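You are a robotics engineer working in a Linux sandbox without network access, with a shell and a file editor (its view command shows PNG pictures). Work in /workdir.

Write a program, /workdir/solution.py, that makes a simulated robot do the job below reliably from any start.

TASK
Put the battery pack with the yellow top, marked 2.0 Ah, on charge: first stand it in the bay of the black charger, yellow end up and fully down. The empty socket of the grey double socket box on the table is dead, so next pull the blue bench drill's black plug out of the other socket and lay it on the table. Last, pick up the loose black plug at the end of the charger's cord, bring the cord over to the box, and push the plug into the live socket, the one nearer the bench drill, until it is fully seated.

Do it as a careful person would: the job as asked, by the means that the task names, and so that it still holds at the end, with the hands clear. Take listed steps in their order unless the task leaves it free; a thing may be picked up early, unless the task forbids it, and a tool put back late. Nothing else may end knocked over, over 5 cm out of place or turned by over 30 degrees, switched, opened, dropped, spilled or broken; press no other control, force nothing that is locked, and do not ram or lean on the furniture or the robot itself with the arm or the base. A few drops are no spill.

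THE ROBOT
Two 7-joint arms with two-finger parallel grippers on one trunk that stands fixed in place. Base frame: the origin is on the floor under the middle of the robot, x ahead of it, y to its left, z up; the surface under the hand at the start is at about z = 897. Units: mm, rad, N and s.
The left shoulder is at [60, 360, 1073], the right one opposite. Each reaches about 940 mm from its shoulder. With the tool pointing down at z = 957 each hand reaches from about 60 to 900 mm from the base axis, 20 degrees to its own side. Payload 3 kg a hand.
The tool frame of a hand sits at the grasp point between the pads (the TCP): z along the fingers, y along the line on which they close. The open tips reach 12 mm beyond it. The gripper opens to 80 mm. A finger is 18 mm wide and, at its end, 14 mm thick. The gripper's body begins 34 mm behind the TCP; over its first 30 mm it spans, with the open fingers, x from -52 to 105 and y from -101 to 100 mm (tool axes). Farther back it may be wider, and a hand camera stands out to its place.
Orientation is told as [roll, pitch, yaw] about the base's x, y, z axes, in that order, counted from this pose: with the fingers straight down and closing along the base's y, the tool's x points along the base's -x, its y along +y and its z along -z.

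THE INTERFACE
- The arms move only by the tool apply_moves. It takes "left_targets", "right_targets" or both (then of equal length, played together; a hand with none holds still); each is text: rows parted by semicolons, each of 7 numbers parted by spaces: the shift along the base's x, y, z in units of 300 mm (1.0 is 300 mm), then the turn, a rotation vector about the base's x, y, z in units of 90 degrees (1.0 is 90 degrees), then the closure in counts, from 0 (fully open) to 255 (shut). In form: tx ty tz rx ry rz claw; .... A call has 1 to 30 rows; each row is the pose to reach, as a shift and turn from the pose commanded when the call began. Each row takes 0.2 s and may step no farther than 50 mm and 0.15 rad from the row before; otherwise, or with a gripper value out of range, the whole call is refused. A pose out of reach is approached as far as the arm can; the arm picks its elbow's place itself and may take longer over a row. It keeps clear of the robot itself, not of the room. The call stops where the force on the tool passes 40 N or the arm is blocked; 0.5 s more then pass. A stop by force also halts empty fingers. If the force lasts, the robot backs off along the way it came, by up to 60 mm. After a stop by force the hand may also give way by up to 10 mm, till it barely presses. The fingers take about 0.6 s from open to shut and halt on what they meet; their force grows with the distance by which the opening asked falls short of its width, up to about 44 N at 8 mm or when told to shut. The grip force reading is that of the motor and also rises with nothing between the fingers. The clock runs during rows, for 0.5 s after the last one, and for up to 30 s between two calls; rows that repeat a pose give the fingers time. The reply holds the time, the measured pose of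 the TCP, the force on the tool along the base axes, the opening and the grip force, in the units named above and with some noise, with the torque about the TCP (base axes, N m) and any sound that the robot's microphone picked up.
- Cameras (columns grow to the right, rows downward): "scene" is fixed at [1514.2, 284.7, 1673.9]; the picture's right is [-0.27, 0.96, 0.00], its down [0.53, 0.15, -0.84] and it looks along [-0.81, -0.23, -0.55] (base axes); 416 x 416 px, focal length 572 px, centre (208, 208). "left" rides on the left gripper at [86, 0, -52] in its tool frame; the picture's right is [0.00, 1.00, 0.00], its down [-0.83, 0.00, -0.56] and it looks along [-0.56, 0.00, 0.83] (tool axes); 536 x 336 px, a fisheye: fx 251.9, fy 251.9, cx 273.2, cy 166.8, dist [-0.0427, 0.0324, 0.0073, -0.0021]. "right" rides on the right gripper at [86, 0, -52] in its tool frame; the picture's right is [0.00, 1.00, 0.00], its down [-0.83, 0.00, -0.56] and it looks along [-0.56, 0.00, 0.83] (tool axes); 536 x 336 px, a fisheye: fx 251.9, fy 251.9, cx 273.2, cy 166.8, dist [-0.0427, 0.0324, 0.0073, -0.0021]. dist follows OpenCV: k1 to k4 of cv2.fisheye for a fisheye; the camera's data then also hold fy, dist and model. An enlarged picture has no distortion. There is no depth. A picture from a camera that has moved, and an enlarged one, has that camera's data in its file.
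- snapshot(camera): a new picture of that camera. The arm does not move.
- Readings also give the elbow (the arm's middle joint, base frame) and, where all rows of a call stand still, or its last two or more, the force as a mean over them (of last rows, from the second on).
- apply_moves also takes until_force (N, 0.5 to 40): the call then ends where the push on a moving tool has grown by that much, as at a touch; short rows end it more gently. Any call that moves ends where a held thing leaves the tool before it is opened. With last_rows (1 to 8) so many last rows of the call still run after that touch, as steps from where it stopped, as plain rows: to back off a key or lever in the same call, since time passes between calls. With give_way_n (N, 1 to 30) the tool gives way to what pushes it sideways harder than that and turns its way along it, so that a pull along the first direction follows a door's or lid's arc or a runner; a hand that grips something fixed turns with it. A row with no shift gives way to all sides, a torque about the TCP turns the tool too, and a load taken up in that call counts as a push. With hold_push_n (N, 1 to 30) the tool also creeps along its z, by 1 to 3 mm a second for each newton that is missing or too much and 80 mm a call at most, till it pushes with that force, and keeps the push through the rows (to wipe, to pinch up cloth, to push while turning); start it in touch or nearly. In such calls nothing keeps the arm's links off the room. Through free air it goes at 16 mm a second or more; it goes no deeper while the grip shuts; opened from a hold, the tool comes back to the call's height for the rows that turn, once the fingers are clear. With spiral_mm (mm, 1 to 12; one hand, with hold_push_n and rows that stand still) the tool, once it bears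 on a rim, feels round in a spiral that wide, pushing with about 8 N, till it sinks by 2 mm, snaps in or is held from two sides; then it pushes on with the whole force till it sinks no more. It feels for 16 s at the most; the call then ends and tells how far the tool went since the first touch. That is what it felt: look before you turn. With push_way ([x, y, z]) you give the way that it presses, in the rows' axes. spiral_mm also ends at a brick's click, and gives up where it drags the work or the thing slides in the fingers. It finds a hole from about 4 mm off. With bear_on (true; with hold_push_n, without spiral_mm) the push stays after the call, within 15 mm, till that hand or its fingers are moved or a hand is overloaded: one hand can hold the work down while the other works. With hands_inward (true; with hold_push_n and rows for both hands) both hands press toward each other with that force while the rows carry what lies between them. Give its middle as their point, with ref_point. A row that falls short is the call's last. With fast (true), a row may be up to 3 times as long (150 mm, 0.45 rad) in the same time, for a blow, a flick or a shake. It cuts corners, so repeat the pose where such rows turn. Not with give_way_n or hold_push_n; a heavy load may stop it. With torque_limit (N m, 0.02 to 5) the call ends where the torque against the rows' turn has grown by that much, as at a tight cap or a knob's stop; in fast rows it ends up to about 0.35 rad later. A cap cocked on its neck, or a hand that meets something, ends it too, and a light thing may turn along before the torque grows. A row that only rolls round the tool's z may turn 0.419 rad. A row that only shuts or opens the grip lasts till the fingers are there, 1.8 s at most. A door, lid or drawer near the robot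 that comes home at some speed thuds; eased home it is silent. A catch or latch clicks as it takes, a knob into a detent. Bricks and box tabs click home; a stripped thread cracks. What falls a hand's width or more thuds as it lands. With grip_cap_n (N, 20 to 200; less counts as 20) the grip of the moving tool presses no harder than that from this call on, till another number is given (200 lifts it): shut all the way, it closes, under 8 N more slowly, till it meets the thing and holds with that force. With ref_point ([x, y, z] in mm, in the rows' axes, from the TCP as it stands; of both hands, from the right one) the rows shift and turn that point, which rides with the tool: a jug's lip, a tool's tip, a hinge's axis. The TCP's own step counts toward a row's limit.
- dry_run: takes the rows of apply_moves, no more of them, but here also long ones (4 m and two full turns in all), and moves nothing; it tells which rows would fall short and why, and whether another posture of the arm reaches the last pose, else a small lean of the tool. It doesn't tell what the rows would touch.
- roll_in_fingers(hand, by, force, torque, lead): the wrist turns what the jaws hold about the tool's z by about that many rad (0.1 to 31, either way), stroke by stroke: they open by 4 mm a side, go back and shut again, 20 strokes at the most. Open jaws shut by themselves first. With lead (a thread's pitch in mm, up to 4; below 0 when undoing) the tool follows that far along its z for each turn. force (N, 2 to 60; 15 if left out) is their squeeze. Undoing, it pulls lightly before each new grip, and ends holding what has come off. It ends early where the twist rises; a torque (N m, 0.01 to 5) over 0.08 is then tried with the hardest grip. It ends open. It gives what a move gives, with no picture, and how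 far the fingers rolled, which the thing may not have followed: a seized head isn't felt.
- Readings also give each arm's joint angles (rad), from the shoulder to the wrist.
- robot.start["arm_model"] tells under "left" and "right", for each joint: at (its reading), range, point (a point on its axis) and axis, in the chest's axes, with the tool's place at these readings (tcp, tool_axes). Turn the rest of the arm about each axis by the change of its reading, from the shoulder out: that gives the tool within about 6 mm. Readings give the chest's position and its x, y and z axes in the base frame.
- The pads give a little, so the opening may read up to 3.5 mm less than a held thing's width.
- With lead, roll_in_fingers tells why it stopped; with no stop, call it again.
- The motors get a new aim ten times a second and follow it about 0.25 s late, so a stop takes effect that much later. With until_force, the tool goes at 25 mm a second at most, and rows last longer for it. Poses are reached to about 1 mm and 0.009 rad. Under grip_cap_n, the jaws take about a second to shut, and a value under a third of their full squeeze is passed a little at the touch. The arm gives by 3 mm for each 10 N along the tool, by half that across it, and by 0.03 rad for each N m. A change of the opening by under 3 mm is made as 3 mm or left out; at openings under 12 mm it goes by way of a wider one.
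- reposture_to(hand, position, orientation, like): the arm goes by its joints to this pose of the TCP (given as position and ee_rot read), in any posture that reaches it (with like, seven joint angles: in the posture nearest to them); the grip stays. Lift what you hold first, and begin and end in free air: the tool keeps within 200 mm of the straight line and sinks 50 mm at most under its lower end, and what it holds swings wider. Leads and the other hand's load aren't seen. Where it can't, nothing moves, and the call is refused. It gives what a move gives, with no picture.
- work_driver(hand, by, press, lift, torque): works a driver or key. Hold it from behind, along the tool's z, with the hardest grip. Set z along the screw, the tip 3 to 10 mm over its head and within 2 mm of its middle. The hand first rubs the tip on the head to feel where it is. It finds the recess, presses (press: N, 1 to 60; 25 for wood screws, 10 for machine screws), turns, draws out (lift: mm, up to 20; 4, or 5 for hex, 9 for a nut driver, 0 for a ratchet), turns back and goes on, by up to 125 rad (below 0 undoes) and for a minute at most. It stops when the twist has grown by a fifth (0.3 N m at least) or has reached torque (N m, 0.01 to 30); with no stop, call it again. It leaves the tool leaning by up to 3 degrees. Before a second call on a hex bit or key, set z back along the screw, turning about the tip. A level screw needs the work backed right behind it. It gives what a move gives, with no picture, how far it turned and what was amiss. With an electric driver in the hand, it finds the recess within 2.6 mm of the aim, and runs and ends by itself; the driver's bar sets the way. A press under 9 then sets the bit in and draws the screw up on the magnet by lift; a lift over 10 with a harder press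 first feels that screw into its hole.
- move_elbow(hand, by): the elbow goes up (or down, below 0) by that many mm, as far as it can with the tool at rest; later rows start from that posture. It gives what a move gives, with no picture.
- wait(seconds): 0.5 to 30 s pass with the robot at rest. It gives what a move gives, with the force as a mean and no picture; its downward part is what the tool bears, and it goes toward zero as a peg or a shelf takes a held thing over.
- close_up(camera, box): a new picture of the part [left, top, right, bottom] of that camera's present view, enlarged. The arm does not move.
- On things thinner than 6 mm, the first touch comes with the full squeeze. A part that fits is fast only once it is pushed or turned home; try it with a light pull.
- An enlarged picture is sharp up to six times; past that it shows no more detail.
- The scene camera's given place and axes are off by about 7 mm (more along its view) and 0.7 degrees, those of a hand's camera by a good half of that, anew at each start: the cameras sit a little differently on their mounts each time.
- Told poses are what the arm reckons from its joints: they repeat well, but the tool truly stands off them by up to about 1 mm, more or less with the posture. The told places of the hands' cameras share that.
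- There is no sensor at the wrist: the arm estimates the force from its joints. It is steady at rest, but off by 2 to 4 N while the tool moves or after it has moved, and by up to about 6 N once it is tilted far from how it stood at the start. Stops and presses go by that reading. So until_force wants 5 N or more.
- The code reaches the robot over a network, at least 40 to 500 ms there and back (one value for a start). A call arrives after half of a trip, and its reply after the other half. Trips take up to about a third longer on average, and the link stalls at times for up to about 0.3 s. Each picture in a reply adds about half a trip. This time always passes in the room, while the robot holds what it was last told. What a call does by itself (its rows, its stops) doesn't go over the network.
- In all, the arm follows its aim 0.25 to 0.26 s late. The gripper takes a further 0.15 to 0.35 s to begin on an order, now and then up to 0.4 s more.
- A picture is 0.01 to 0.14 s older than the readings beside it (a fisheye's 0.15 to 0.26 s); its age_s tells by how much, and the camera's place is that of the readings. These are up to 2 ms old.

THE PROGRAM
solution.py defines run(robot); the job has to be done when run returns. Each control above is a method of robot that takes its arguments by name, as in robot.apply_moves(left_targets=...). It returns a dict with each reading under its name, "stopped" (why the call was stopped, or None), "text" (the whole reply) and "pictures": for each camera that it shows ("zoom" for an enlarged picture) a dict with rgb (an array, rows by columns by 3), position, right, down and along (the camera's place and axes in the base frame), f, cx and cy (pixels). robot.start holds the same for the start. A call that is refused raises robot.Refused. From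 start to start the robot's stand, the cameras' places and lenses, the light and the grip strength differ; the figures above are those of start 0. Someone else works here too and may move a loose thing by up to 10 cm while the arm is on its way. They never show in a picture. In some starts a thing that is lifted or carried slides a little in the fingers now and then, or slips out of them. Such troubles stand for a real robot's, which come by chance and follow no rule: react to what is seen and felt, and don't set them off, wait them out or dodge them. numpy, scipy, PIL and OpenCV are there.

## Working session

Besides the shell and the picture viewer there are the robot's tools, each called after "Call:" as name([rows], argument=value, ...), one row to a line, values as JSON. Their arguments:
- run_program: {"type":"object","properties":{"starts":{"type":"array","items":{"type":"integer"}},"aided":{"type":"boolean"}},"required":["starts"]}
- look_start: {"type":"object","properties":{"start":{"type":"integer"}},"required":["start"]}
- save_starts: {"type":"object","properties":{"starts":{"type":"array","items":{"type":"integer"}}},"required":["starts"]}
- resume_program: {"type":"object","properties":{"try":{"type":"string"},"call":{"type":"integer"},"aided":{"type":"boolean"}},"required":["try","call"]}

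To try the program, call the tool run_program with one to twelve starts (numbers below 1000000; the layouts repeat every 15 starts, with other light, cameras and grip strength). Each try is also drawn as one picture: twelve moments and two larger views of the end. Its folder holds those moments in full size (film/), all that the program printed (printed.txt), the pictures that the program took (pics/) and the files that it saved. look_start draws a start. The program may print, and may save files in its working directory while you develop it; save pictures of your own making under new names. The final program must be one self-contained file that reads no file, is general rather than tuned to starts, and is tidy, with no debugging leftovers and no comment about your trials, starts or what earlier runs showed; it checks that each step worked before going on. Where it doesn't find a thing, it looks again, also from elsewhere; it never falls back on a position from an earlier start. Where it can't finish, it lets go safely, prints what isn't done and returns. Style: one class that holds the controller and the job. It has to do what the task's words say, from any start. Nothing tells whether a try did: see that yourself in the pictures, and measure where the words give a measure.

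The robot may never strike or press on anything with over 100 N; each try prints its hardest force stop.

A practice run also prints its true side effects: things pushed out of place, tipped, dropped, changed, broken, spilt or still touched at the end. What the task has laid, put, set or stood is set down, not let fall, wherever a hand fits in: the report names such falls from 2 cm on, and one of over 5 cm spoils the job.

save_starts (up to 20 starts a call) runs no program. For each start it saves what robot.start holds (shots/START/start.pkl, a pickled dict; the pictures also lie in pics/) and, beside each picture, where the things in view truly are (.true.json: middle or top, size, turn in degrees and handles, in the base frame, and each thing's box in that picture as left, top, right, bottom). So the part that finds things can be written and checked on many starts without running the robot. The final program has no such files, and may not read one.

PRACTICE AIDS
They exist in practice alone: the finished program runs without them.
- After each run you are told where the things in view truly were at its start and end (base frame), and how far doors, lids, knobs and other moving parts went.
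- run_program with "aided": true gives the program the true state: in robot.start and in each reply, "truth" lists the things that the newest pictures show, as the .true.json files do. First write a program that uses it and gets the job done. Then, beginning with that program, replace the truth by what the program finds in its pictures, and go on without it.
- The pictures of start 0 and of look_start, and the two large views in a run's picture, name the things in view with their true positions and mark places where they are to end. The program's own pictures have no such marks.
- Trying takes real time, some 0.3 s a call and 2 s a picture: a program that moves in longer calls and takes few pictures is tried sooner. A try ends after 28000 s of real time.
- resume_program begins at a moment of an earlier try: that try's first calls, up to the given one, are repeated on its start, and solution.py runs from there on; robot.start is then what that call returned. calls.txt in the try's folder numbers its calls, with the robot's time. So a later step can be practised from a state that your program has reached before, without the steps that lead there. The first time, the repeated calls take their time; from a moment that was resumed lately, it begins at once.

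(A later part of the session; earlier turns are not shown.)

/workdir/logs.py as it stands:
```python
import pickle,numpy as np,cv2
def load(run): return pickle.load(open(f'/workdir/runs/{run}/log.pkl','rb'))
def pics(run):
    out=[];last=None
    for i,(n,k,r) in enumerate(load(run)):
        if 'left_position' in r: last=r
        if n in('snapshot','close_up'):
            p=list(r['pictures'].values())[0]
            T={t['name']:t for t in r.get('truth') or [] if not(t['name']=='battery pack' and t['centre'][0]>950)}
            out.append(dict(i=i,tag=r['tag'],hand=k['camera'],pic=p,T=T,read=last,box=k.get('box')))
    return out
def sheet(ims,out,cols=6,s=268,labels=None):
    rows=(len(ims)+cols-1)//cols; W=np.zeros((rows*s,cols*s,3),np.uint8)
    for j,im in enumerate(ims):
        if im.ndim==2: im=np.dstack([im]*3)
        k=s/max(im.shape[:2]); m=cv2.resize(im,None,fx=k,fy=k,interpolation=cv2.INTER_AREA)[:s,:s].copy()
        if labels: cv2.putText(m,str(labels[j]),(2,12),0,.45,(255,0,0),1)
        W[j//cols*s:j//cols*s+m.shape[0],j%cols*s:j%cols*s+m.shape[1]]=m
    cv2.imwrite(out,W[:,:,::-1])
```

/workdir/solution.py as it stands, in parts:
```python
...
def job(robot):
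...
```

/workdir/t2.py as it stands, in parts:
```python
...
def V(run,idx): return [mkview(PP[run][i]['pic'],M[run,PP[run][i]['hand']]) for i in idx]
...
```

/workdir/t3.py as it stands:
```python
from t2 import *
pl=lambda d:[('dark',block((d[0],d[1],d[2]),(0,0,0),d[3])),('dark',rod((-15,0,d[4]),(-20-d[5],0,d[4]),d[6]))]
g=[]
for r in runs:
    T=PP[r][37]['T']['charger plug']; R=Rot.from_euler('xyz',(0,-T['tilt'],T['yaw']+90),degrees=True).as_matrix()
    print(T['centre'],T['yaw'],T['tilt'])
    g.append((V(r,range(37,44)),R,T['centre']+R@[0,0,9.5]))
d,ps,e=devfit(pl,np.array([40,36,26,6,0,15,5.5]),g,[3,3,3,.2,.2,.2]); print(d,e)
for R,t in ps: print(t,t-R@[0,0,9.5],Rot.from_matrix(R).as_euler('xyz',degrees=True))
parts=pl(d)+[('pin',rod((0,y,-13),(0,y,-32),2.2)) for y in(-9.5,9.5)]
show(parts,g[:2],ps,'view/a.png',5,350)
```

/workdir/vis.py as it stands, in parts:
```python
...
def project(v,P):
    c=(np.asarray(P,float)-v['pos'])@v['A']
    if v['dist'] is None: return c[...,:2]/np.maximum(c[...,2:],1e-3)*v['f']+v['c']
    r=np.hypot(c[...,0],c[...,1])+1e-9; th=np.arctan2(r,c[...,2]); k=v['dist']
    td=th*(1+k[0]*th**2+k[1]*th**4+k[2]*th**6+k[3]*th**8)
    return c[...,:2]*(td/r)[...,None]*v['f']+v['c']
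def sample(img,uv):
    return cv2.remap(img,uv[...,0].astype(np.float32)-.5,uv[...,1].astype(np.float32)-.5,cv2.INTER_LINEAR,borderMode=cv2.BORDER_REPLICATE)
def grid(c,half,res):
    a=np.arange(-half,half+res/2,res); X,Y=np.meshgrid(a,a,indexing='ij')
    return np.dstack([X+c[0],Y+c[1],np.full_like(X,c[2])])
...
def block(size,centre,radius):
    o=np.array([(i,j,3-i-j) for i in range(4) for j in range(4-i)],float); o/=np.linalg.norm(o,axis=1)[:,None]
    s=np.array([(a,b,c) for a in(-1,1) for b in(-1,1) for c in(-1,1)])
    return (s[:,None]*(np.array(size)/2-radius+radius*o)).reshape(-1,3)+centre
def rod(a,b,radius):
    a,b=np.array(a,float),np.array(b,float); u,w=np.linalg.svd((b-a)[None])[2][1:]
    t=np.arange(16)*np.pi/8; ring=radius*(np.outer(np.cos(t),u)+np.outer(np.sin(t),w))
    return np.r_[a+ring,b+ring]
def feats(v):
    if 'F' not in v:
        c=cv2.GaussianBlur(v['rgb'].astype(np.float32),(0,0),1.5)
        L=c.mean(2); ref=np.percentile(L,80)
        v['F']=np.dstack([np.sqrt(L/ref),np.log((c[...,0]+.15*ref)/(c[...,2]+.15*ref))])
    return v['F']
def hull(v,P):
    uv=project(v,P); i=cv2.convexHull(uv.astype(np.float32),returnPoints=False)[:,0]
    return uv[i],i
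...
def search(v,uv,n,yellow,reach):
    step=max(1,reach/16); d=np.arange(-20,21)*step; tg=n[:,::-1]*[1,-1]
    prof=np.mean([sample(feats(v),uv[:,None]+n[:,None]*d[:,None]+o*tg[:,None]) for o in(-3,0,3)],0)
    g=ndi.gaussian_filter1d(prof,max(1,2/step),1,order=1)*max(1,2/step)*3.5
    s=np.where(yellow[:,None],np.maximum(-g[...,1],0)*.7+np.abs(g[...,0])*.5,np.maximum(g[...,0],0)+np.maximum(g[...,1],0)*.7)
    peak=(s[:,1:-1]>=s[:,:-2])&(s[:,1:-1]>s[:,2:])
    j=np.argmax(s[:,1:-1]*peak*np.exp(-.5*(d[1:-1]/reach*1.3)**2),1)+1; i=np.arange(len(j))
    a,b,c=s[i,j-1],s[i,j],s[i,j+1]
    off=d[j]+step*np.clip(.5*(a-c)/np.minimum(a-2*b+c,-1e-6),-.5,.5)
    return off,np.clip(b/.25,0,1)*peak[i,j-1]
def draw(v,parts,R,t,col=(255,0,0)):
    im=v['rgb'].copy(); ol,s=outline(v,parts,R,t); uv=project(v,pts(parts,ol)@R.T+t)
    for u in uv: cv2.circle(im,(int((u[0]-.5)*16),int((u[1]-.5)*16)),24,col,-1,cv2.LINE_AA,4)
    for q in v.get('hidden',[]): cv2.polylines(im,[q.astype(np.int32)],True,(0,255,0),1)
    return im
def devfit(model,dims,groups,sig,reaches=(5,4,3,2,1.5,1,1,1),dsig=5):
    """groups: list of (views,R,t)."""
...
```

View /workdir/view/a.png

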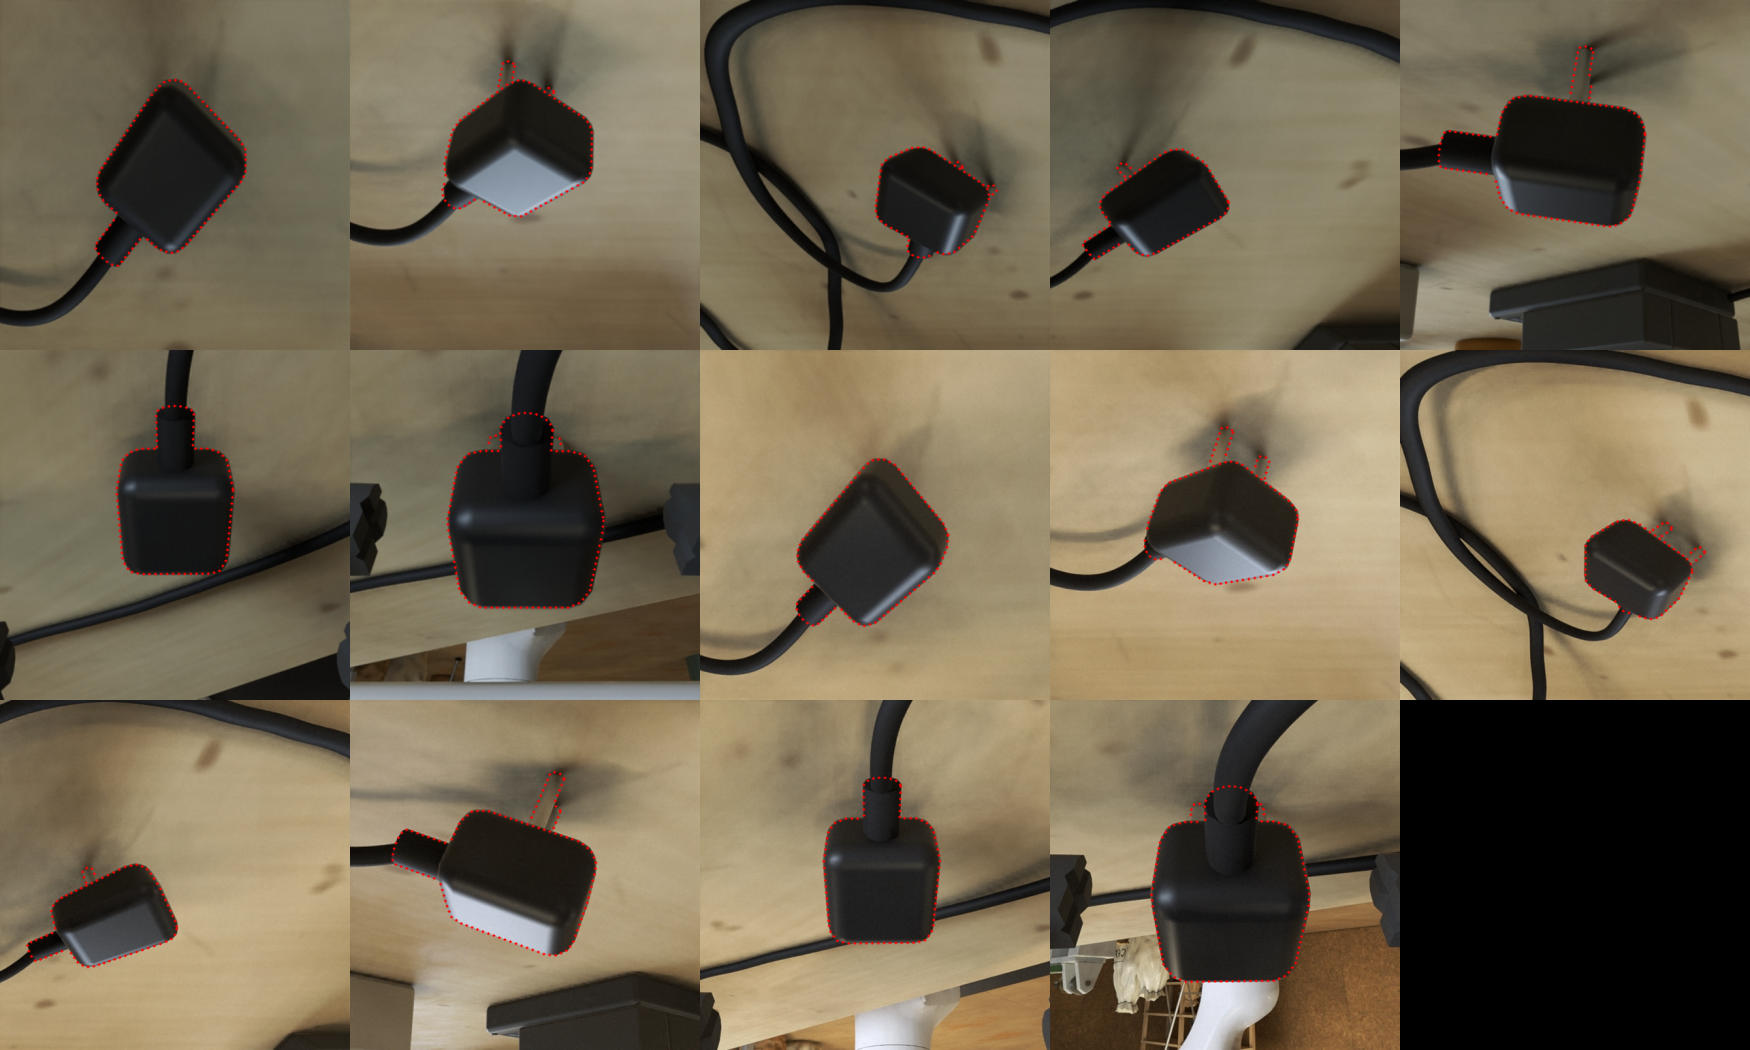

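```bash
cd /workdir; python - <<'E'
import re
s=open('vis.py').read()
s=s.replace("np.dstack([np.sqrt(L/ref),","np.dstack([L/ref,")
s=s.replace("    g=ndi.gaussian_filter1d(prof,","    prof[...,0]/=2*np.sqrt(prof[...,0].mean(1,keepdims=True))+.05\n    g=ndi.gaussian_filter1d(prof,")
open('vis.py','w').write(s)
E
python t2.py; python t3.py
cat > t4.py <<'E'
from t2 import *
PL=[('dark',block((39.8,35.8,25.8),(0,0,0),6.3)),('dark',rod((-15,0,1),(-36,0,1),5.5))]
BA=[('yellow',block((48,56,33),(0,0,29.5),6)),('dark',block((45,53,62),(0,0,-15),3))]
ims=[]
def tool(p):
    h=p['hand']; return Rot.from_euler('xyz',p['read'][h+'_ee_rot']).as_matrix(),np.array(p['read'][h+'_position'])
def fingers(p,v):
    R,t=tool(p); o=p['read'][p['hand']+'_opening']/2; H=[]
    for s in(-1,1):
        for a in (block((18,14,26),(0,s*(o+7),1),0),np.r_[block((18,14,1),(0,s*(o+7),14),0),block((24,30,1),(0,s*(o+35),36),0)]):
            H.append(hull(v,a@R.T+t)[0])
    return H
for r in runs:
    for i,parts,name,off in((26,BA,'battery pack',(0,0,-24)),(30,PL,'drill plug',(0,0,-2)),(31,PL,'drill plug',(0,0,-2)),(44,PL,'charger plug',(0,0,-2)),(45,PL,'charger plug',(0,0,-2))):
        p=PP[r][i]; v=V(r,[i])[0]; R,t=tool(p)
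        d,ps,e=devfit(lambda d:parts,np.zeros(0),[([v],R,t+R@off)],[5,1,5,.02,.2,.02])
        Q,c=ps[0]; T=p['T'].get(name)
        print(r,i,'in tool',R.T@(c-t),Rot.from_matrix(R.T@Q).as_euler('xyz',degrees=True),'err',None if T is None else (c-Q@[0,0,9.5 if parts is PL else 0]-T['centre'],T.get('tilt')),e.round(2))
        v['hidden']=fingers(p,v); ims.append(draw(v,parts,Q,c))
    v=V(r,[46])[0]; ims.append(draw(v,PL+[('pin',rod((0,y,-13),(0,y,-32),2.2)) for y in(-9.5,9.5)],Q,c))
for i in(0,7,9,16,17,25):
    v=V(r,[i])[0]; v['hidden']=fingers(PP[r][i],v); ims.append(draw(v,PL,Q,c))
sheet(ims[:6]+ims[12:],'view/a.png',6,300)
E
python t4.py
```

```text
[47.84 55.83 32.92  6.2  44.94 53.16  2.9 ] 0.1824766622025097
[509.82 270.24 943.45] [-0.02 -0.12 -0.3 ]
[460.05 320.12 943.12] [ 0.1  -0.17 -0.06]
[459.59 270.42 943.6 ] [0.05 0.08 0.22]
[100.04 120.04  49.38  -0.16   3.28  39.35 119.16  17.56] 0.19643420089022706
[679.89 170.1  897.95] [-0.21 -0.1   0.12]
[630.14 220.07 897.6 ] [ 0.    0.07 -0.05]
[629.96 170.23 897.86] [-0.16  0.1  -0.02]
[527.0, -77.0, 919.0] 50.0 9
[479.0, -30.0, 918.0] 45.0 21
[477.0, -77.0, 919.0] 51.0 9
[39.44 35.33 25.46  6.35  0.92 15.92  5.38] 0.15541413940122578
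[527.9  -77.96 928.28] [526.84 -77.03 918.88] [ -0.16  -8.51 139.97]
[481.73 -32.63 926.93] [479.39 -30.18 918.05] [ -0.34 -20.89 134.6 ]
[477.81 -78.16 927.8 ] [476.75 -77.19 918.41] [ -0.46  -8.68 140.57]
008_start0 26 in tool [  0.02   0.48 -24.03] [-0.36  0.83 -0.14] err (array([ 0.03,  0.36, -0.43]), 1) 0.12
008_start0 30 in tool [ 0.83  0.4  -4.36] [-0.1  -0.08  0.02] err (array([ 0.68,  0.48, -0.96]), 0) 0.14
008_start0 31 in tool [ 1.42  0.63 -4.27] [-0.13  0.12  0.03] err (array([ 0.97, -0.1 , -0.67]), 0) 0.14
008_start0 44 in tool [ 1.26  0.26 -3.72] [0.1  0.46 0.21] err (array([-1.21,  0.66, -0.92]), 0) 0.08
008_start0 45 in tool [ 1.24  0.35 -2.62] [0.12 0.2  0.66] err (array([ 1.01,  0.1 , -1.1 ]), 1) 0.1
008_start2 26 in tool [  0.33  -0.26 -24.1 ] [-0.35  0.92 -0.03] err (array([ 0.09,  0.29, -0.8 ]), 1) 0.14
008_start2 30 in tool [ 1.34  0.48 -2.85] [ 0.03 -0.53  0.39] err (array([ 1.53,  0.51, -0.85]), 0) 0.13
008_start2 31 in tool [ 1.07  0.3  -2.84] [ 0.02 -0.21  0.38] err (array([ 1.23,  0.04, -0.24]), 0) 0.07
008_start2 44 in tool [ 0.46  0.04 -2.88] [-0.    0.16  0.24] err (array([-0.91,  0.9 , -1.38]), 0) 0.07
008_start2 45 in tool [ 0.41  0.23 -2.3 ] [ 0.09 -0.16  0.72] err (array([ 0.91,  0.02, -0.1 ]), 0) 0.1
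008_start4 26 in tool [  0.4    0.52 -24.57] [0.12 0.38 0.15] err (array([-0.3 ,  0.37,  0.13]), 0) 0.15
008_start4 30 in tool [ 0.86  0.5  -3.63] [-0.01 -0.13 -0.12] err (array([ 0.85,  0.57, -1.33]), 0) 0.13
008_start4 31 in tool [ 0.6   0.62 -4.02] [-0.04  0.11 -0.17] err (array([ 0.58, -0.33, -1.43]), 1) 0.1
008_start4 44 in tool [ 1.6   0.61 -4.72] [-0.02  0.36 -0.26] err (array([-1.43, -0.06, -1.03]), 1) 0.07
008_start4 45 in tool [ 0.83  0.98 -4.34] [0.13 0.32 0.27] err (array([ 0.73, -0.16, -0.94]), 1) 0.11
```

View /workdir/view/a.png

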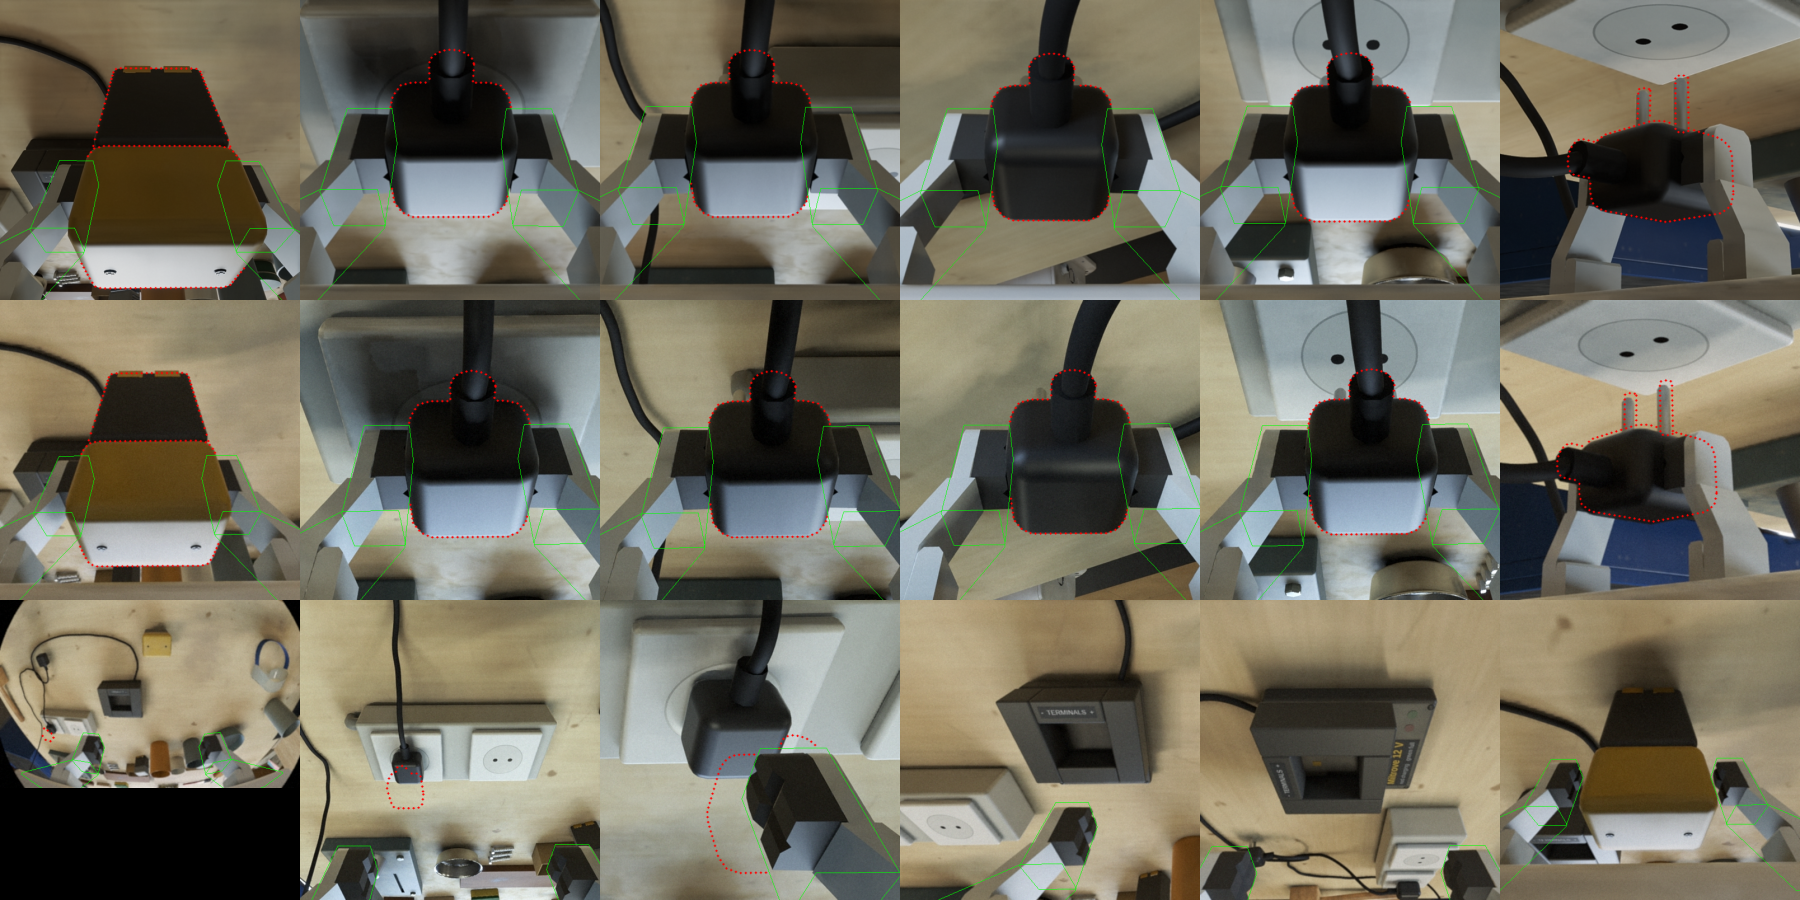

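```bash
cd /workdir; cat runs/008_start0/printed.txt | cut -c1-900; cat > t5.py <<'E'
from t2 import *
ims=[]
for r,i in (('008_start0',0),('008_start4',1),('008_start2',36)):
    v=V(r,[i])[0]; G=grid((620,0,925),450,2); uv=project(v,G); im=sample(v['rgb'].astype(np.float32),uv)
    ok=(uv>0).all(2)&(uv<[536,336]).all(2); im[~ok]=0
    near=ok&(np.linalg.norm(G[...,:2]-v['pos'][:2]-[150,0],axis=2)<220)
    tab=np.median(im[near],0); print(tab)
    n=im/tab; L=n.mean(2); c=np.log((n[...,0]+.1)/(n[...,2]+.1)); g=np.log((n[...,1]+.1)/(n[...,0]+.1))
    d=np.clip((.45-L)/.2+(-c-.2)/.3,-1,1)
    ims+=[im.astype(np.uint8),np.clip(c*200+128,0,255).astype(np.uint8),np.clip(g*300+128,0,255).astype(np.uint8),(d*127+128).astype(np.uint8)]
sheet(ims,'view/a.png',4,450)
T=load('008_start0')[-1][2]['truth']
for r in runs: print([(t['name'],t['centre'],t.get('yaw'),t.get('tilt')) for t in PP[r][32]['T'].values() if 'plug' in t['name']])
E
python t5.py
```

```text
right hand would fall short: row 2, 3 (row 2: the arm is stretched; short by 207.0 mm and 0.0 rad; another posture of the arm reaches the last pose)
{'stopped': None, 'text': 'every row is in reach', 'every row is in reach': '', 'truth': [{'name': 'battery pack', 'centre': [510.0, 270.0, 943.0], 'size': [56.0, 48.0, 92.0], 'yaw': 90.0, 'tilt': 0, 'foot_top_z': [897.0, 989.0]}, {'name': 'charger bay', 'top': [680.0, 170.0, 918.0], 'size': [62.0, 54.0], 'yaw': 90.0}, {'name': 'drill plug', 'centre': [800.0, -140.0, 955.0], 'size': [36.0, 40.0, 45.0], 'yaw': -90.0, 'tilt': 0, 'foot_top_z': [932.0, 977.0]}, {'name': 'charger plug', 'centre': [533.0, -69.0, 919.0], 'size': [36.0, 40.0, 45.0], 'yaw': 91.0, 'tilt': 8, 'foot_top_z': [894.0, 944.0]}, {'name': 'socket', 'centre': [800.0, -140.0, 940.0], 'size': [84.0, 84.0, 22.0], 'yaw':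 90.0, 'tilt': 0, 'foot_top_z': [929.0, 951.0]}, {'name': 'drill cord', 'centre': [770.0, -244.0, 966.0], 'corners': [[590.0, -149.0, 900.0], [586.0, -261.0, 900.0], [983.0, -280.0, 1217.0], [983.0, -280.0, 121
[159.56 143.85 115.91]
[191.07 185.74 152.58]
[197.11 174.19 132.6 ]
[('drill plug', [718.0, -207.0, 918.0], -104.0, 19), ('charger plug', [527.0, -77.0, 919.0], 50.0, 9)]
[('drill plug', [668.0, -158.0, 918.0], -102.0, 19), ('charger plug', [479.0, -30.0, 918.0], 45.0, 21)]
[('drill plug', [668.0, -207.0, 918.0], -103.0, 19), ('charger plug', [477.0, -77.0, 919.0], 51.0, 9)]
```

View /workdir/view/a.png

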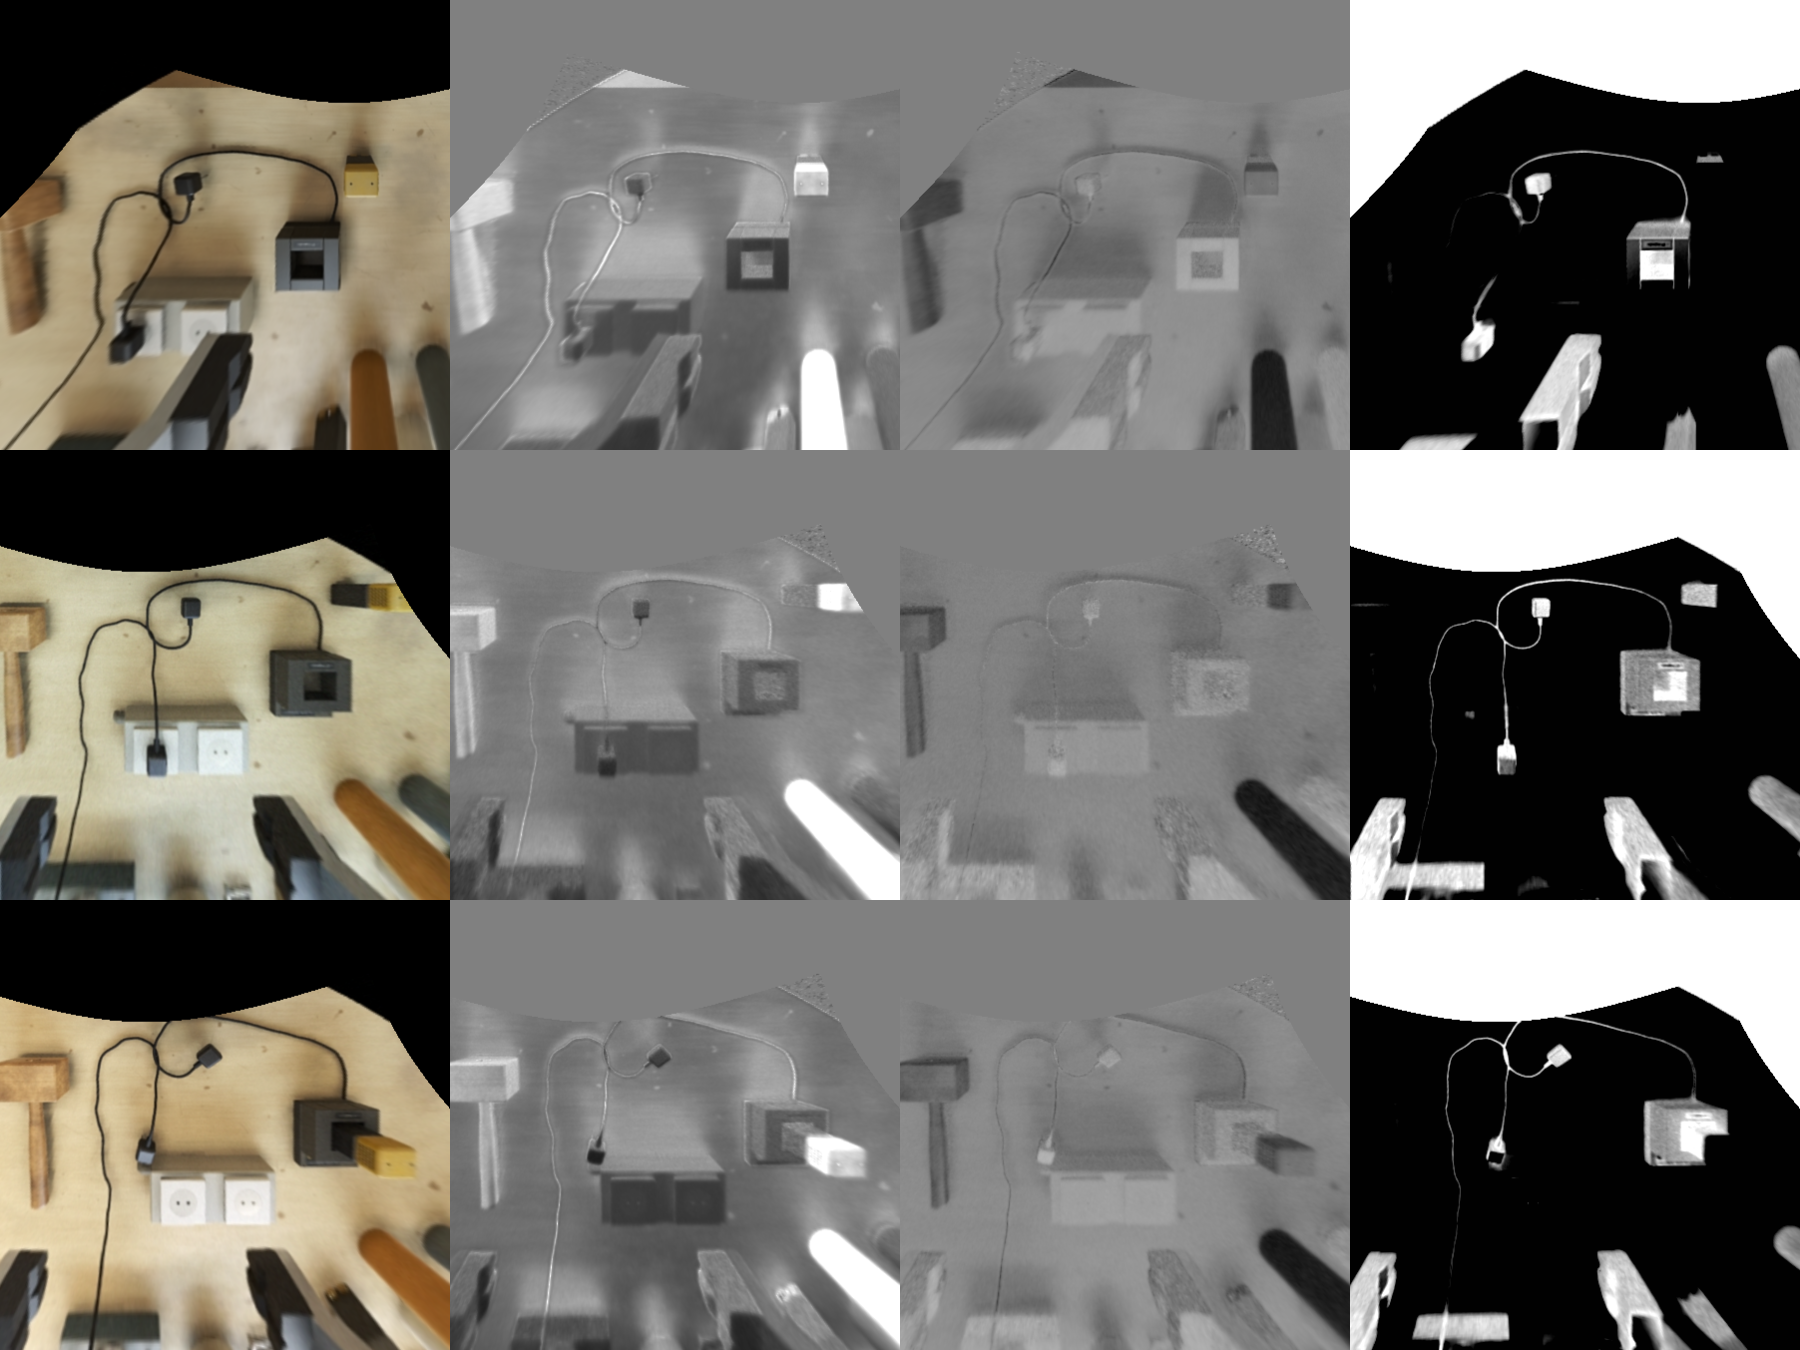

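```bash
cd /workdir; python - <<'E'
from logs import *
for run in ('008_start0','008_start4'):
  for i,(n,k,r) in enumerate(load(run)):
    if n=='apply_moves' and r['tag'] in('bhand','dhand','chand','cside'):
        h='left' if 'left_targets' in k else 'right'; rows=k[h+'_targets'].split(';'); last=[float(x) for x in rows[-1].split()]
        print(i,r['tag'],h[0],len(rows),np.round(np.array(last[:3])*300),last[6],k.get('until_force'),'| t',r['time_s'],r[h+'_position'],r[h+'_ft_force'],r[h+'_opening'],r['stopped'],r.get('heard'))
print(r.keys())
E
```

```text
59 bhand l 5 [ 0.  0. 75.] 255.0 None | t 93.3 [510.1, 270.0, 1042.6] [1.6, -0.2, -3.5] 55.8 None None
61 bhand l 11 [ 170. -100.   -1.] 255.0 None | t 96.7 [680.2, 169.7, 1041.9] [1.7, 0.7, -2.7] 55.8 None None
64 bhand l 2 [0. 0. 0.] 255.0 None | t 98.7 [680.2, 169.8, 1041.3] [1.2, 1.3, -3.4] 55.8 None None
65 bhand l 17 [  0.   0. -61.] 255.0 10 | t 102.9 [680.6, 170.2, 987.6] [3.0, -1.4, -0.4] 55.8 stopped in row 17 (left hand): the force on the tool changed by as much as was asked; the commanded pose now lies on the row's line, as far along as the tool got None
66 bhand l 4 [0. 0. 0.] 0.0 None | t 104.9 [680.5, 170.1, 987.7] [2.5, -1.6, -0.4] 79.8 None None
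67 bhand l 3 [ 0.  0. 70.] 0.0 None | t 106.3 [681.0, 170.6, 1058.0] [1.3, 0.6, -2.1] 79.8 None None
74 dhand r 9 [ 0.  0. 28.] 255.0 None | t 119.9 [800.4, -139.7, 995.2] [-0.1, 0.6, -0.2] 35.5 None pop
75 dhand r 9 [-85. -70.   1.] 255.0 None | t 122.5 [714.6, -210.7, 996.1] [-0.9, 1.0, 1.7] 35.5 None None
77 dhand r 5 [  0.   1. -46.] 255.0 None | t 124.7 [715.2, -209.7, 950.1] [0.5, -0.2, 1.2] 35.5 None None
78 dhand r 10 [ -0.  -0. -25.] 255.0 5 | t 127.2 [715.4, -209.8, 932.4] [0.3, 0.5, 2.4] 35.5 stopped in row 8 (right hand): the force on the tool changed by as much as was asked; the commanded pose now lies on the row's line, as far along as the tool got None
79 dhand r 4 [0. 0. 0.] 80.0 None | t 129.2 [715.5, -209.7, 932.4] [0.0, -0.1, 2.4] 54.6 None None
80 dhand r 6 [ -1.  -0. 118.] 80.0 None | t 131.1 [714.3, -210.3, 1050.1] [-0.5, 1.5, 0.7] 54.6 None None
108 chand r 3 [-2.  1. 19.] 255.0 None | t 168.3 [526.9, -76.9, 950.3] [0.1, 0.9, -0.7] 35.5 None None
110 chand r 11 [137. -32.  55.] 255.0 None | t 171.7 [663.7, -108.2, 1004.3] [-1.3, 0.1, 0.1] 35.5 None None
111 chand r 11 [136. -32.   1.] 255.0 None | t 174.7 [799.7, -140.3, 1005.0] [-0.7, 1.3, 1.1] 35.5 None None
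113 cside l 14 [ 216. -413.  -89.] 0.0 None | t 178.8 [696.0, -33.2, 1059.9] [-0.1, -1.5, 0.9] 79.8 None None
115 cside l 13 [-216.  413.   90.] 0.0 None | t 182.6 [479.4, 380.2, 1150.3] [2.3, -0.8, -0.8] 79.8 None None
116 cside r 2 [ 0.  0. -5.] 255.0 None | t 183.8 [799.8, -140.2, 1000.2] [0.0, 0.2, -0.4] 35.5 None None
117 cside r 26 [ -0.   0. -60.] 255.0 36 | t 189.0 [799.9, -139.7, 966.0] [-1.4, -0.7, 2.5] 35.5 stopped in row 22 (right hand): the force on the tool changed by as much as was asked; the commanded pose now lies on the row's line, as far along as the tool got snap
118 cside r 4 [0. 0. 0.] 0.0 None | t 191.3 [800.0, -140.2, 964.9] [0.2, 0.2, 2.9] 80.0 None None
119 cside r 4 [ 0.  0. 95.] 0.0 None | t 193.2 [799.2, -140.2, 1060.6] [0.1, 0.6, 1.1] 80.0 None None
59 bhand l 4 [ 0.  0. 74.] 255.0 None | t 89.5 [459.3, 269.9, 1041.7] [-2.8, -0.5, -0.9] 55.8 None None
61 bhand l 11 [ 171. -100.    0.] 255.0 None | t 92.7 [630.6, 169.9, 1040.9] [-0.9, -0.5, -2.1] 55.8 None None
64 bhand l 2 [-1.  0.  0.] 255.0 None | t 94.6 [629.8, 170.5, 1041.2] [-0.5, -0.6, -2.4] 55.8 None None
65 bhand l 17 [  0.   0. -61.] 255.0 10 | t 98.7 [630.2, 169.7, 988.0] [-2.2, 0.1, -2.3] 55.8 stopped in row 17 (left hand): the force on the tool changed by as much as was asked; the commanded pose now lies on the row's line, as far along as the tool got None
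66 bhand l 4 [0. 0. 0.] 0.0 None | t 100.6 [630.3, 169.7, 988.0] [-2.3, 0.4, -0.7] 79.9 None None
67 bhand l 3 [ 0.  0. 70.] 0.0 None | t 101.9 [630.2, 169.8, 1058.0] [-0.9, 1.3, -0.2] 79.9 None None
74 dhand r 9 [ 0.  0. 29.] 255.0 None | t 114.6 [750.4, -139.6, 996.4] [0.9, 0.1, -1.1] 35.7 None pop
75 dhand r 9 [-85. -70.  -0.] 255.0 None | t 117.2 [665.1, -209.9, 996.1] [0.5, -0.3, -0.2] 35.7 None None
77 dhand r 5 [ -0.  -0. -46.] 255.0 None | t 119.2 [664.6, -210.2, 949.9] [0.1, -0.8, -0.4] 35.7 None None
78 dhand r 10 [  0.   0. -25.] 255.0 5 | t 121.7 [665.3, -210.1, 931.5] [1.0, 0.8, 1.5] 35.7 stopped in row 8 (right hand): the force on the tool changed by as much as was asked; the commanded pose now lies on the row's line, as far along as the tool got None
79 dhand r 4 [0. 0. 0.] 80.0 None | t 123.6 [665.3, -210.1, 931.6] [0.5, 0.7, 1.4] 54.7 None None
80 dhand r 6 [ -0.   0. 118.] 80.0 None | t 125.5 [664.6, -209.9, 1049.6] [1.0, -0.2, -0.2] 54.7 None None
108 chand r 3 [-2.  1. 18.] 255.0 None | t 160.7 [477.1, -77.5, 950.2] [-0.2, 0.8, -0.7] 35.7 None None
110 chand r 11 [136. -31.  55.] 255.0 None | t 164.2 [613.2, -109.1, 1004.2] [0.4, 0.2, -1.2] 35.7 None None
111 chand r 11 [137. -31.   1.] 255.0 None | t 167.2 [750.0, -139.2, 1004.9] [0.5, -0.6, -1.2] 35.7 None None
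113 cside l 14 [ 166. -410.  -91.] 0.0 None | t 171.1 [645.9, -31.1, 1058.1] [-0.1, -1.2, 0.2] 79.9 None None
115 cside l 13 [-166.  411.   92.] 0.0 None | t 174.7 [479.5, 380.6, 1149.5] [-2.9, -0.5, -0.1] 79.9 None None
116 cside r 2 [ 0. -2. -5.] 255.0 None | t 175.8 [749.9, -141.3, 999.7] [0.3, 0.0, 0.1] 35.7 None None
117 cside r 25 [  0.   1. -60.] 255.0 36 | t 181.3 [750.3, -140.0, 966.9] [-3.2, -1.0, 2.9] 35.7 stopped in row 23 (right hand): the force on the tool changed by as much as was asked; the commanded pose now lies on the row's line, as far along as the tool got snap
118 cside r 4 [0. 0. 0.] 0.0 None | t 183.8 [750.2, -140.1, 967.0] [0.4, -0.4, 0.8] 79.6 None None
119 cside r 4 [-0.  0. 93.] 0.0 None | t 185.3 [751.0, -140.0, 1059.0] [0.3, 0.1, 0.2] 79.6 None None
dict_keys(['stopped', 'text', '3.46 times; it has an f, cx and cy of its own', 'truth', 'pictures', 'tag'])
```

```bash
cd /workdir; cat > main.py <<'E'
"""Puts the battery pack on charge: pack into the bay, drill's plug out, charger's plug in.

Lengths are in mm and angles in rad. A pose is a 4 x 4 matrix in the base frame. The axes of a
hand are those of the base when its fingers point down and close along y; its camera is then on
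the -x side. The axes of a thing have z up and its cord or its terminals on the -x side.
"""
from types import SimpleNamespace

import cv2
import numpy as np
from numpy.linalg import inv, norm
from scipy import ndimage
from scipy.optimize import least_squares
from scipy.spatial.transform import Rotation

HANDS = ('left', 'right')
SIDE = {'left': 1, 'right': -1}
TABLE = 897.0                           # nominal height; the socket's plate gives the real one
SAFE = {'left': 185, 'right': 135}      # height over the table at which an empty hand travels
CARRY = 72                              # height over the table of a carried thing's lowest point
PLATE = 53.5                            # height of the sockets' plates over the table
SOCKET_PITCH = 120
PIN_PITCH = 19
PIN_TIPS = 32                           # from the middle of a plug's body to the tips of its pins
BAY_FLOOR = 21
TRIES = 7

# Places (x, y to the hand's own side) from which a hand looks over the table.
LOOKOUTS = {'left': ((480, 260), (400, 330), (560, 130), (380, 120)),
            'right': ((530, 160), (430, 100), (560, 20), (450, 280))}
# Camera stands round a point: bearing, distance back, height, and the hand's yaw and pitch.
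CALIBRATION_STANDS = ((0, 280, 200, 0, -0.2), (0, 160, 160, -1.1, 0), (-0.5, 140, 130, -1, -0.5),
                      (0.5, 140, 130, 1, -0.5), (0, 150, 160, 1.1, 0))
INSPECTION_STANDS = ((-0.9, 140, 175, -0.9, 0), (0, 60, 195, 0, 0), (0.9, 140, 175, 0.9, 0))

# How far a pose may differ from a guess: shifts along, then turns about, the thing's own axes.
FREE = np.array([8, 8, 8, 0.3, 0.3, 0.3])
FLAT = np.array([10, 10, 0.3, 0.002, 0.002, 0.15])
SAME = np.array([2, 2, 0.3, 0.01, 0.01, 0.05])


class ChargingJob:
    """The controller of both arms, what it sees, and the three steps of the job."""

    def __init__(self, robot):
        self.robot = robot
        self.readings = robot.start
        self.random = np.random.default_rng(0)
        self.table = TABLE
        self.claw = {hand: 0 for hand in HANDS}
        self.aim = {hand: self.tool(hand)[:3, 3] for hand in HANDS}
        self.mount = {hand: np.eye(4) for hand in HANDS}
        self.camera = {hand: inv(self.tool(hand)) @ self.told_pose(robot.start['pictures'][hand])
                       for hand in HANDS}
        self.wood = {}                  # the table's colour as each camera sees it
        self.overview = {}              # each hand's latest wide picture
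        self.dead_socket = self.live_socket = self.seat = None

        self.battery = self.thing(
            'battery pack', 'left', blob=(16, 65, 75), trust=0.45, foot=46, grip_at=24, opening=80,
            widths=(56, 48), parts=[('yellow', self.block((47.8, 55.8, 33), (0, 0, 29.5), 6.2)),
                                    ('dark', self.block((45, 53, 62), (0, 0, -15), 3))])
        self.charger = self.thing(
            'charger', 'left', blob=(45, 115, 35), trust=0.55, foot=0,
            parts=[('dark', self.block((100, 120, 49.5), (0, 0, 25), 3.3)),
                   ('dark', self.block((39.4, 119, 17.5), (64.7, 0, 9), 2))])
        self.drill_plug, self.charger_plug = (self.thing(
            name, 'right', blob=(14, 40, 35), trust=0.6, foot=PIN_TIPS, grip_at=3, opening=60,
            widths=(36,), parts=[('dark', self.block((39.4, 35.3, 25.5), (0, 0, 0), 6.3)),
                                 ('dark', self.sleeve(-36, -15, 1, 5.4))])
            for name in ("drill's plug", "charger's plug"))

    # ------------------------------------------------------------------ the job

    def run(self):
        steps = [('stand the battery pack in the charger', self.load_battery),
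                 ("pull the drill's plug and lay it on the table", self.unplug_drill),
                 ("push the charger's plug into the live socket", self.plug_in_charger)]
        try:
            self.get_bearings()
            while steps:
                steps[0][1]()
                steps.pop(0)
            print('Done: the battery pack is on charge.')
        except (RuntimeError, self.robot.Refused) as trouble:
            print(f'Stopped: {trouble}. Not done: ' + '; '.join(name for name, _ in steps) + '.')
        for hand in HANDS:
            self.withdraw(hand)

    def get_bearings(self):
        """Finds the empty socket and calibrates both hand cameras on its holes."""
        self.park('left')
        self.dead_socket = self.find_empty_socket()
        self.calibrate('left')
        self.park('left')
        self.calibrate('right')
        self.park('right')

    def load_battery(self):
        battery = self.battery
        for _ in range(TRIES):
            self.locate(self.charger)
            self.locate(battery)
            offset = inv(self.bay()) @ battery.pose
            if norm(offset[:2, 3]) < 8 and abs(offset[2, 3]) < 3 and offset[0, 0] > 0.95:
                self.park('left')
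                return
            if self.pick(battery) and not self.lower_into_bay():
                self.set_down(battery, self.charger.pose @ (-160, 90, 0, 1))
        raise RuntimeError('the battery pack did not go down into the bay')

    def bay(self):
        """The battery's pose when it stands fully down in the charger."""
        return self.charger.pose @ self.pose((0, 0, BAY_FLOOR + self.battery.foot))

    def lower_into_bay(self):
        battery, charger = self.battery, self.charger
        for _ in range(2):
            if not self.bring(battery, self.bay()):
                return False
            view = self.look('left', charger.pose[:3, 3], charger.radius + 20)
            view.hidden = [self.hull(view, self.place(battery.pose, battery.points))[0]]
            pose, support = self.fit(charger, [view], charger.pose, SAME)
            if support < charger.trust:
                return False
            charger.pose = pose
            if self.lower(battery, self.bay(), 10) < 5:
                self.release(battery)
                return True
            if not self.lift(battery):
                return False
        return False

    def unplug_drill(self):
        plug = self.drill_plug
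        plug.pose = self.dead_socket
        self.locate(plug)
        self.take_seat_from(plug)
        self.note_loose_plug()
        aside = self.live_socket[:3, 3] - self.dead_socket[:3, 3]
        wish = self.seat[:3, 3] - 105 * self.seat[:3, 0] + 65 * aside / norm(aside)
        for _ in range(TRIES):
            if self.pick(plug):
                self.set_down(plug, wish)
            self.locate(plug, other=self.charger_plug)
            if self.lies_on_table(plug):
                self.measure_live_socket()
                return
        raise RuntimeError("the drill's plug is not on the table")

    def take_seat_from(self, plug):
        """The seated plug shows which socket is the live one and how deep a plug goes in."""
        offset = (inv(self.dead_socket) @ plug.pose)[:3, 3]
        across = np.copysign(SOCKET_PITCH, offset[1])
        if norm(offset - (0, across, 13)) > 10:
            raise RuntimeError('no plug was found in the second socket')
        self.live_socket = self.dead_socket @ self.pose((0, across, 0))
        turn = 0 if plug.pose[:3, 0] @ self.live_socket[:3, 0] > 0 else np.pi
        self.seat = self.live_socket @ self.pose((0, 0, offset[2]), (0, 0, turn))

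    def note_loose_plug(self):
        """Notes roughly where the charger's plug is while it is still the only loose one."""
        for point in self.blobs(self.overview['right'], self.charger_plug):
            if self.ground(point[None], margin=50)[0] == self.table:
                self.charger_plug.pose = self.pose(point)
                return

    def lies_on_table(self, plug):
        points = self.place(plug.pose, plug.points)
        return plug.pose[2, 3] < self.table + 38 and np.median(self.ground(points)) == self.table

    def measure_live_socket(self):
        centre = self.live_socket[:3, 3]
        for stand in INSPECTION_STANDS:
            self.take_stand('right', centre, stand)
            holes = self.find_holes(self.look('right', centre, 45), centre, 25)
            if holes is not None and norm(holes.mean(0) - centre) < 4:
                self.seat[:2, 3] = (holes.mean(0) + centre)[:2] / 2
                return
        raise RuntimeError('the holes of the live socket are not free')

    def plug_in_charger(self):
        plug = self.charger_plug
        for _ in range(TRIES):
            self.locate(plug, other=self.drill_plug)
            offset = inv(self.seat) @ plug.pose
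            if norm(offset[:2, 3]) < 4 and offset[2, 3] < 16 and offset[2, 2] > 0.98:
                if offset[2, 3] < 1.8:
                    return
                self.press_home(plug)
            elif self.pick(plug) and not self.push_into_socket():
                self.set_down(plug, self.seat @ (-210, 70, 0, 1))
        raise RuntimeError("the charger's plug is not fully seated")

    def push_into_socket(self):
        plug = self.charger_plug
        for second_go in (False, True):
            if not self.bring(plug, self.seat):
                return False
            short = self.lower(plug, self.seat, 10)
            if short > 16.5 and second_go and self.grips(plug):
                self.send('right', [self.tool('right')] * 3, hold_push_n=12, spiral_mm=4,
                          push_way=[0, 0, -1])
                short = (self.tool('right') @ plug.held)[2, 3] - self.seat[2, 3]
            if short <= 16.5:
                self.move('right', self.raised(self.tool('right'), -short - 25), 2.5,
                          until_force=36)
                self.release(plug)
                return True
            if not self.lift(plug):
                return False
        return False

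    def press_home(self, plug):
        """Presses a plug that stands in its holes down with the tips of the shut fingers."""
        above = self.raised(self.seat, plug.pose[2, 3] - self.seat[2, 3] + 35)
        self.grip('right', 0)
        self.travel('right', above)
        self.move('right', self.raised(self.seat, 0), 2.5, until_force=36)
        self.move('right', above, 10)
        self.grip('right', 80)

    # ------------------------------------------------------------------ handling things

    def pick(self, thing):
        """Takes hold of a located thing and lifts it. False if it has to be located anew."""
        hand = thing.hand
        hold, width = self.choose_hold(thing)
        self.grip(hand, thing.opening)
        self.travel(hand, thing.pose @ hold @ self.pose((0, 0, 55)))
        if not self.still_there(thing):
            return False
        if (self.move(hand, thing.pose @ hold, 6, until_force=10) and self.still_there(thing)):
            self.grip(hand, 0)
            thing.width, thing.held = width, inv(self.tool(hand)) @ thing.pose
            return self.lift(thing)
        self.release(thing)
        return False

    def choose_hold(self, thing):
        """The hand's pose on the thing, as square to it as room and reach allow, and its width."""
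        options = []
        for quarter, penalty in ((0, 0), (2, 0.4), (1, 2), (3, 2))[:2 * len(thing.widths)]:
            for lean in np.radians(np.arange(-100, 101, 5)):
                hold = self.pose((0, 0, thing.grip_at), (0, lean, quarter * np.pi / 2))
                tool = thing.pose @ hold
                if tool[2, 2] > 0.68 and self.has_room(tool, thing.opening):
                    options.append((penalty + abs(lean), hold, thing.widths[quarter % 2]))
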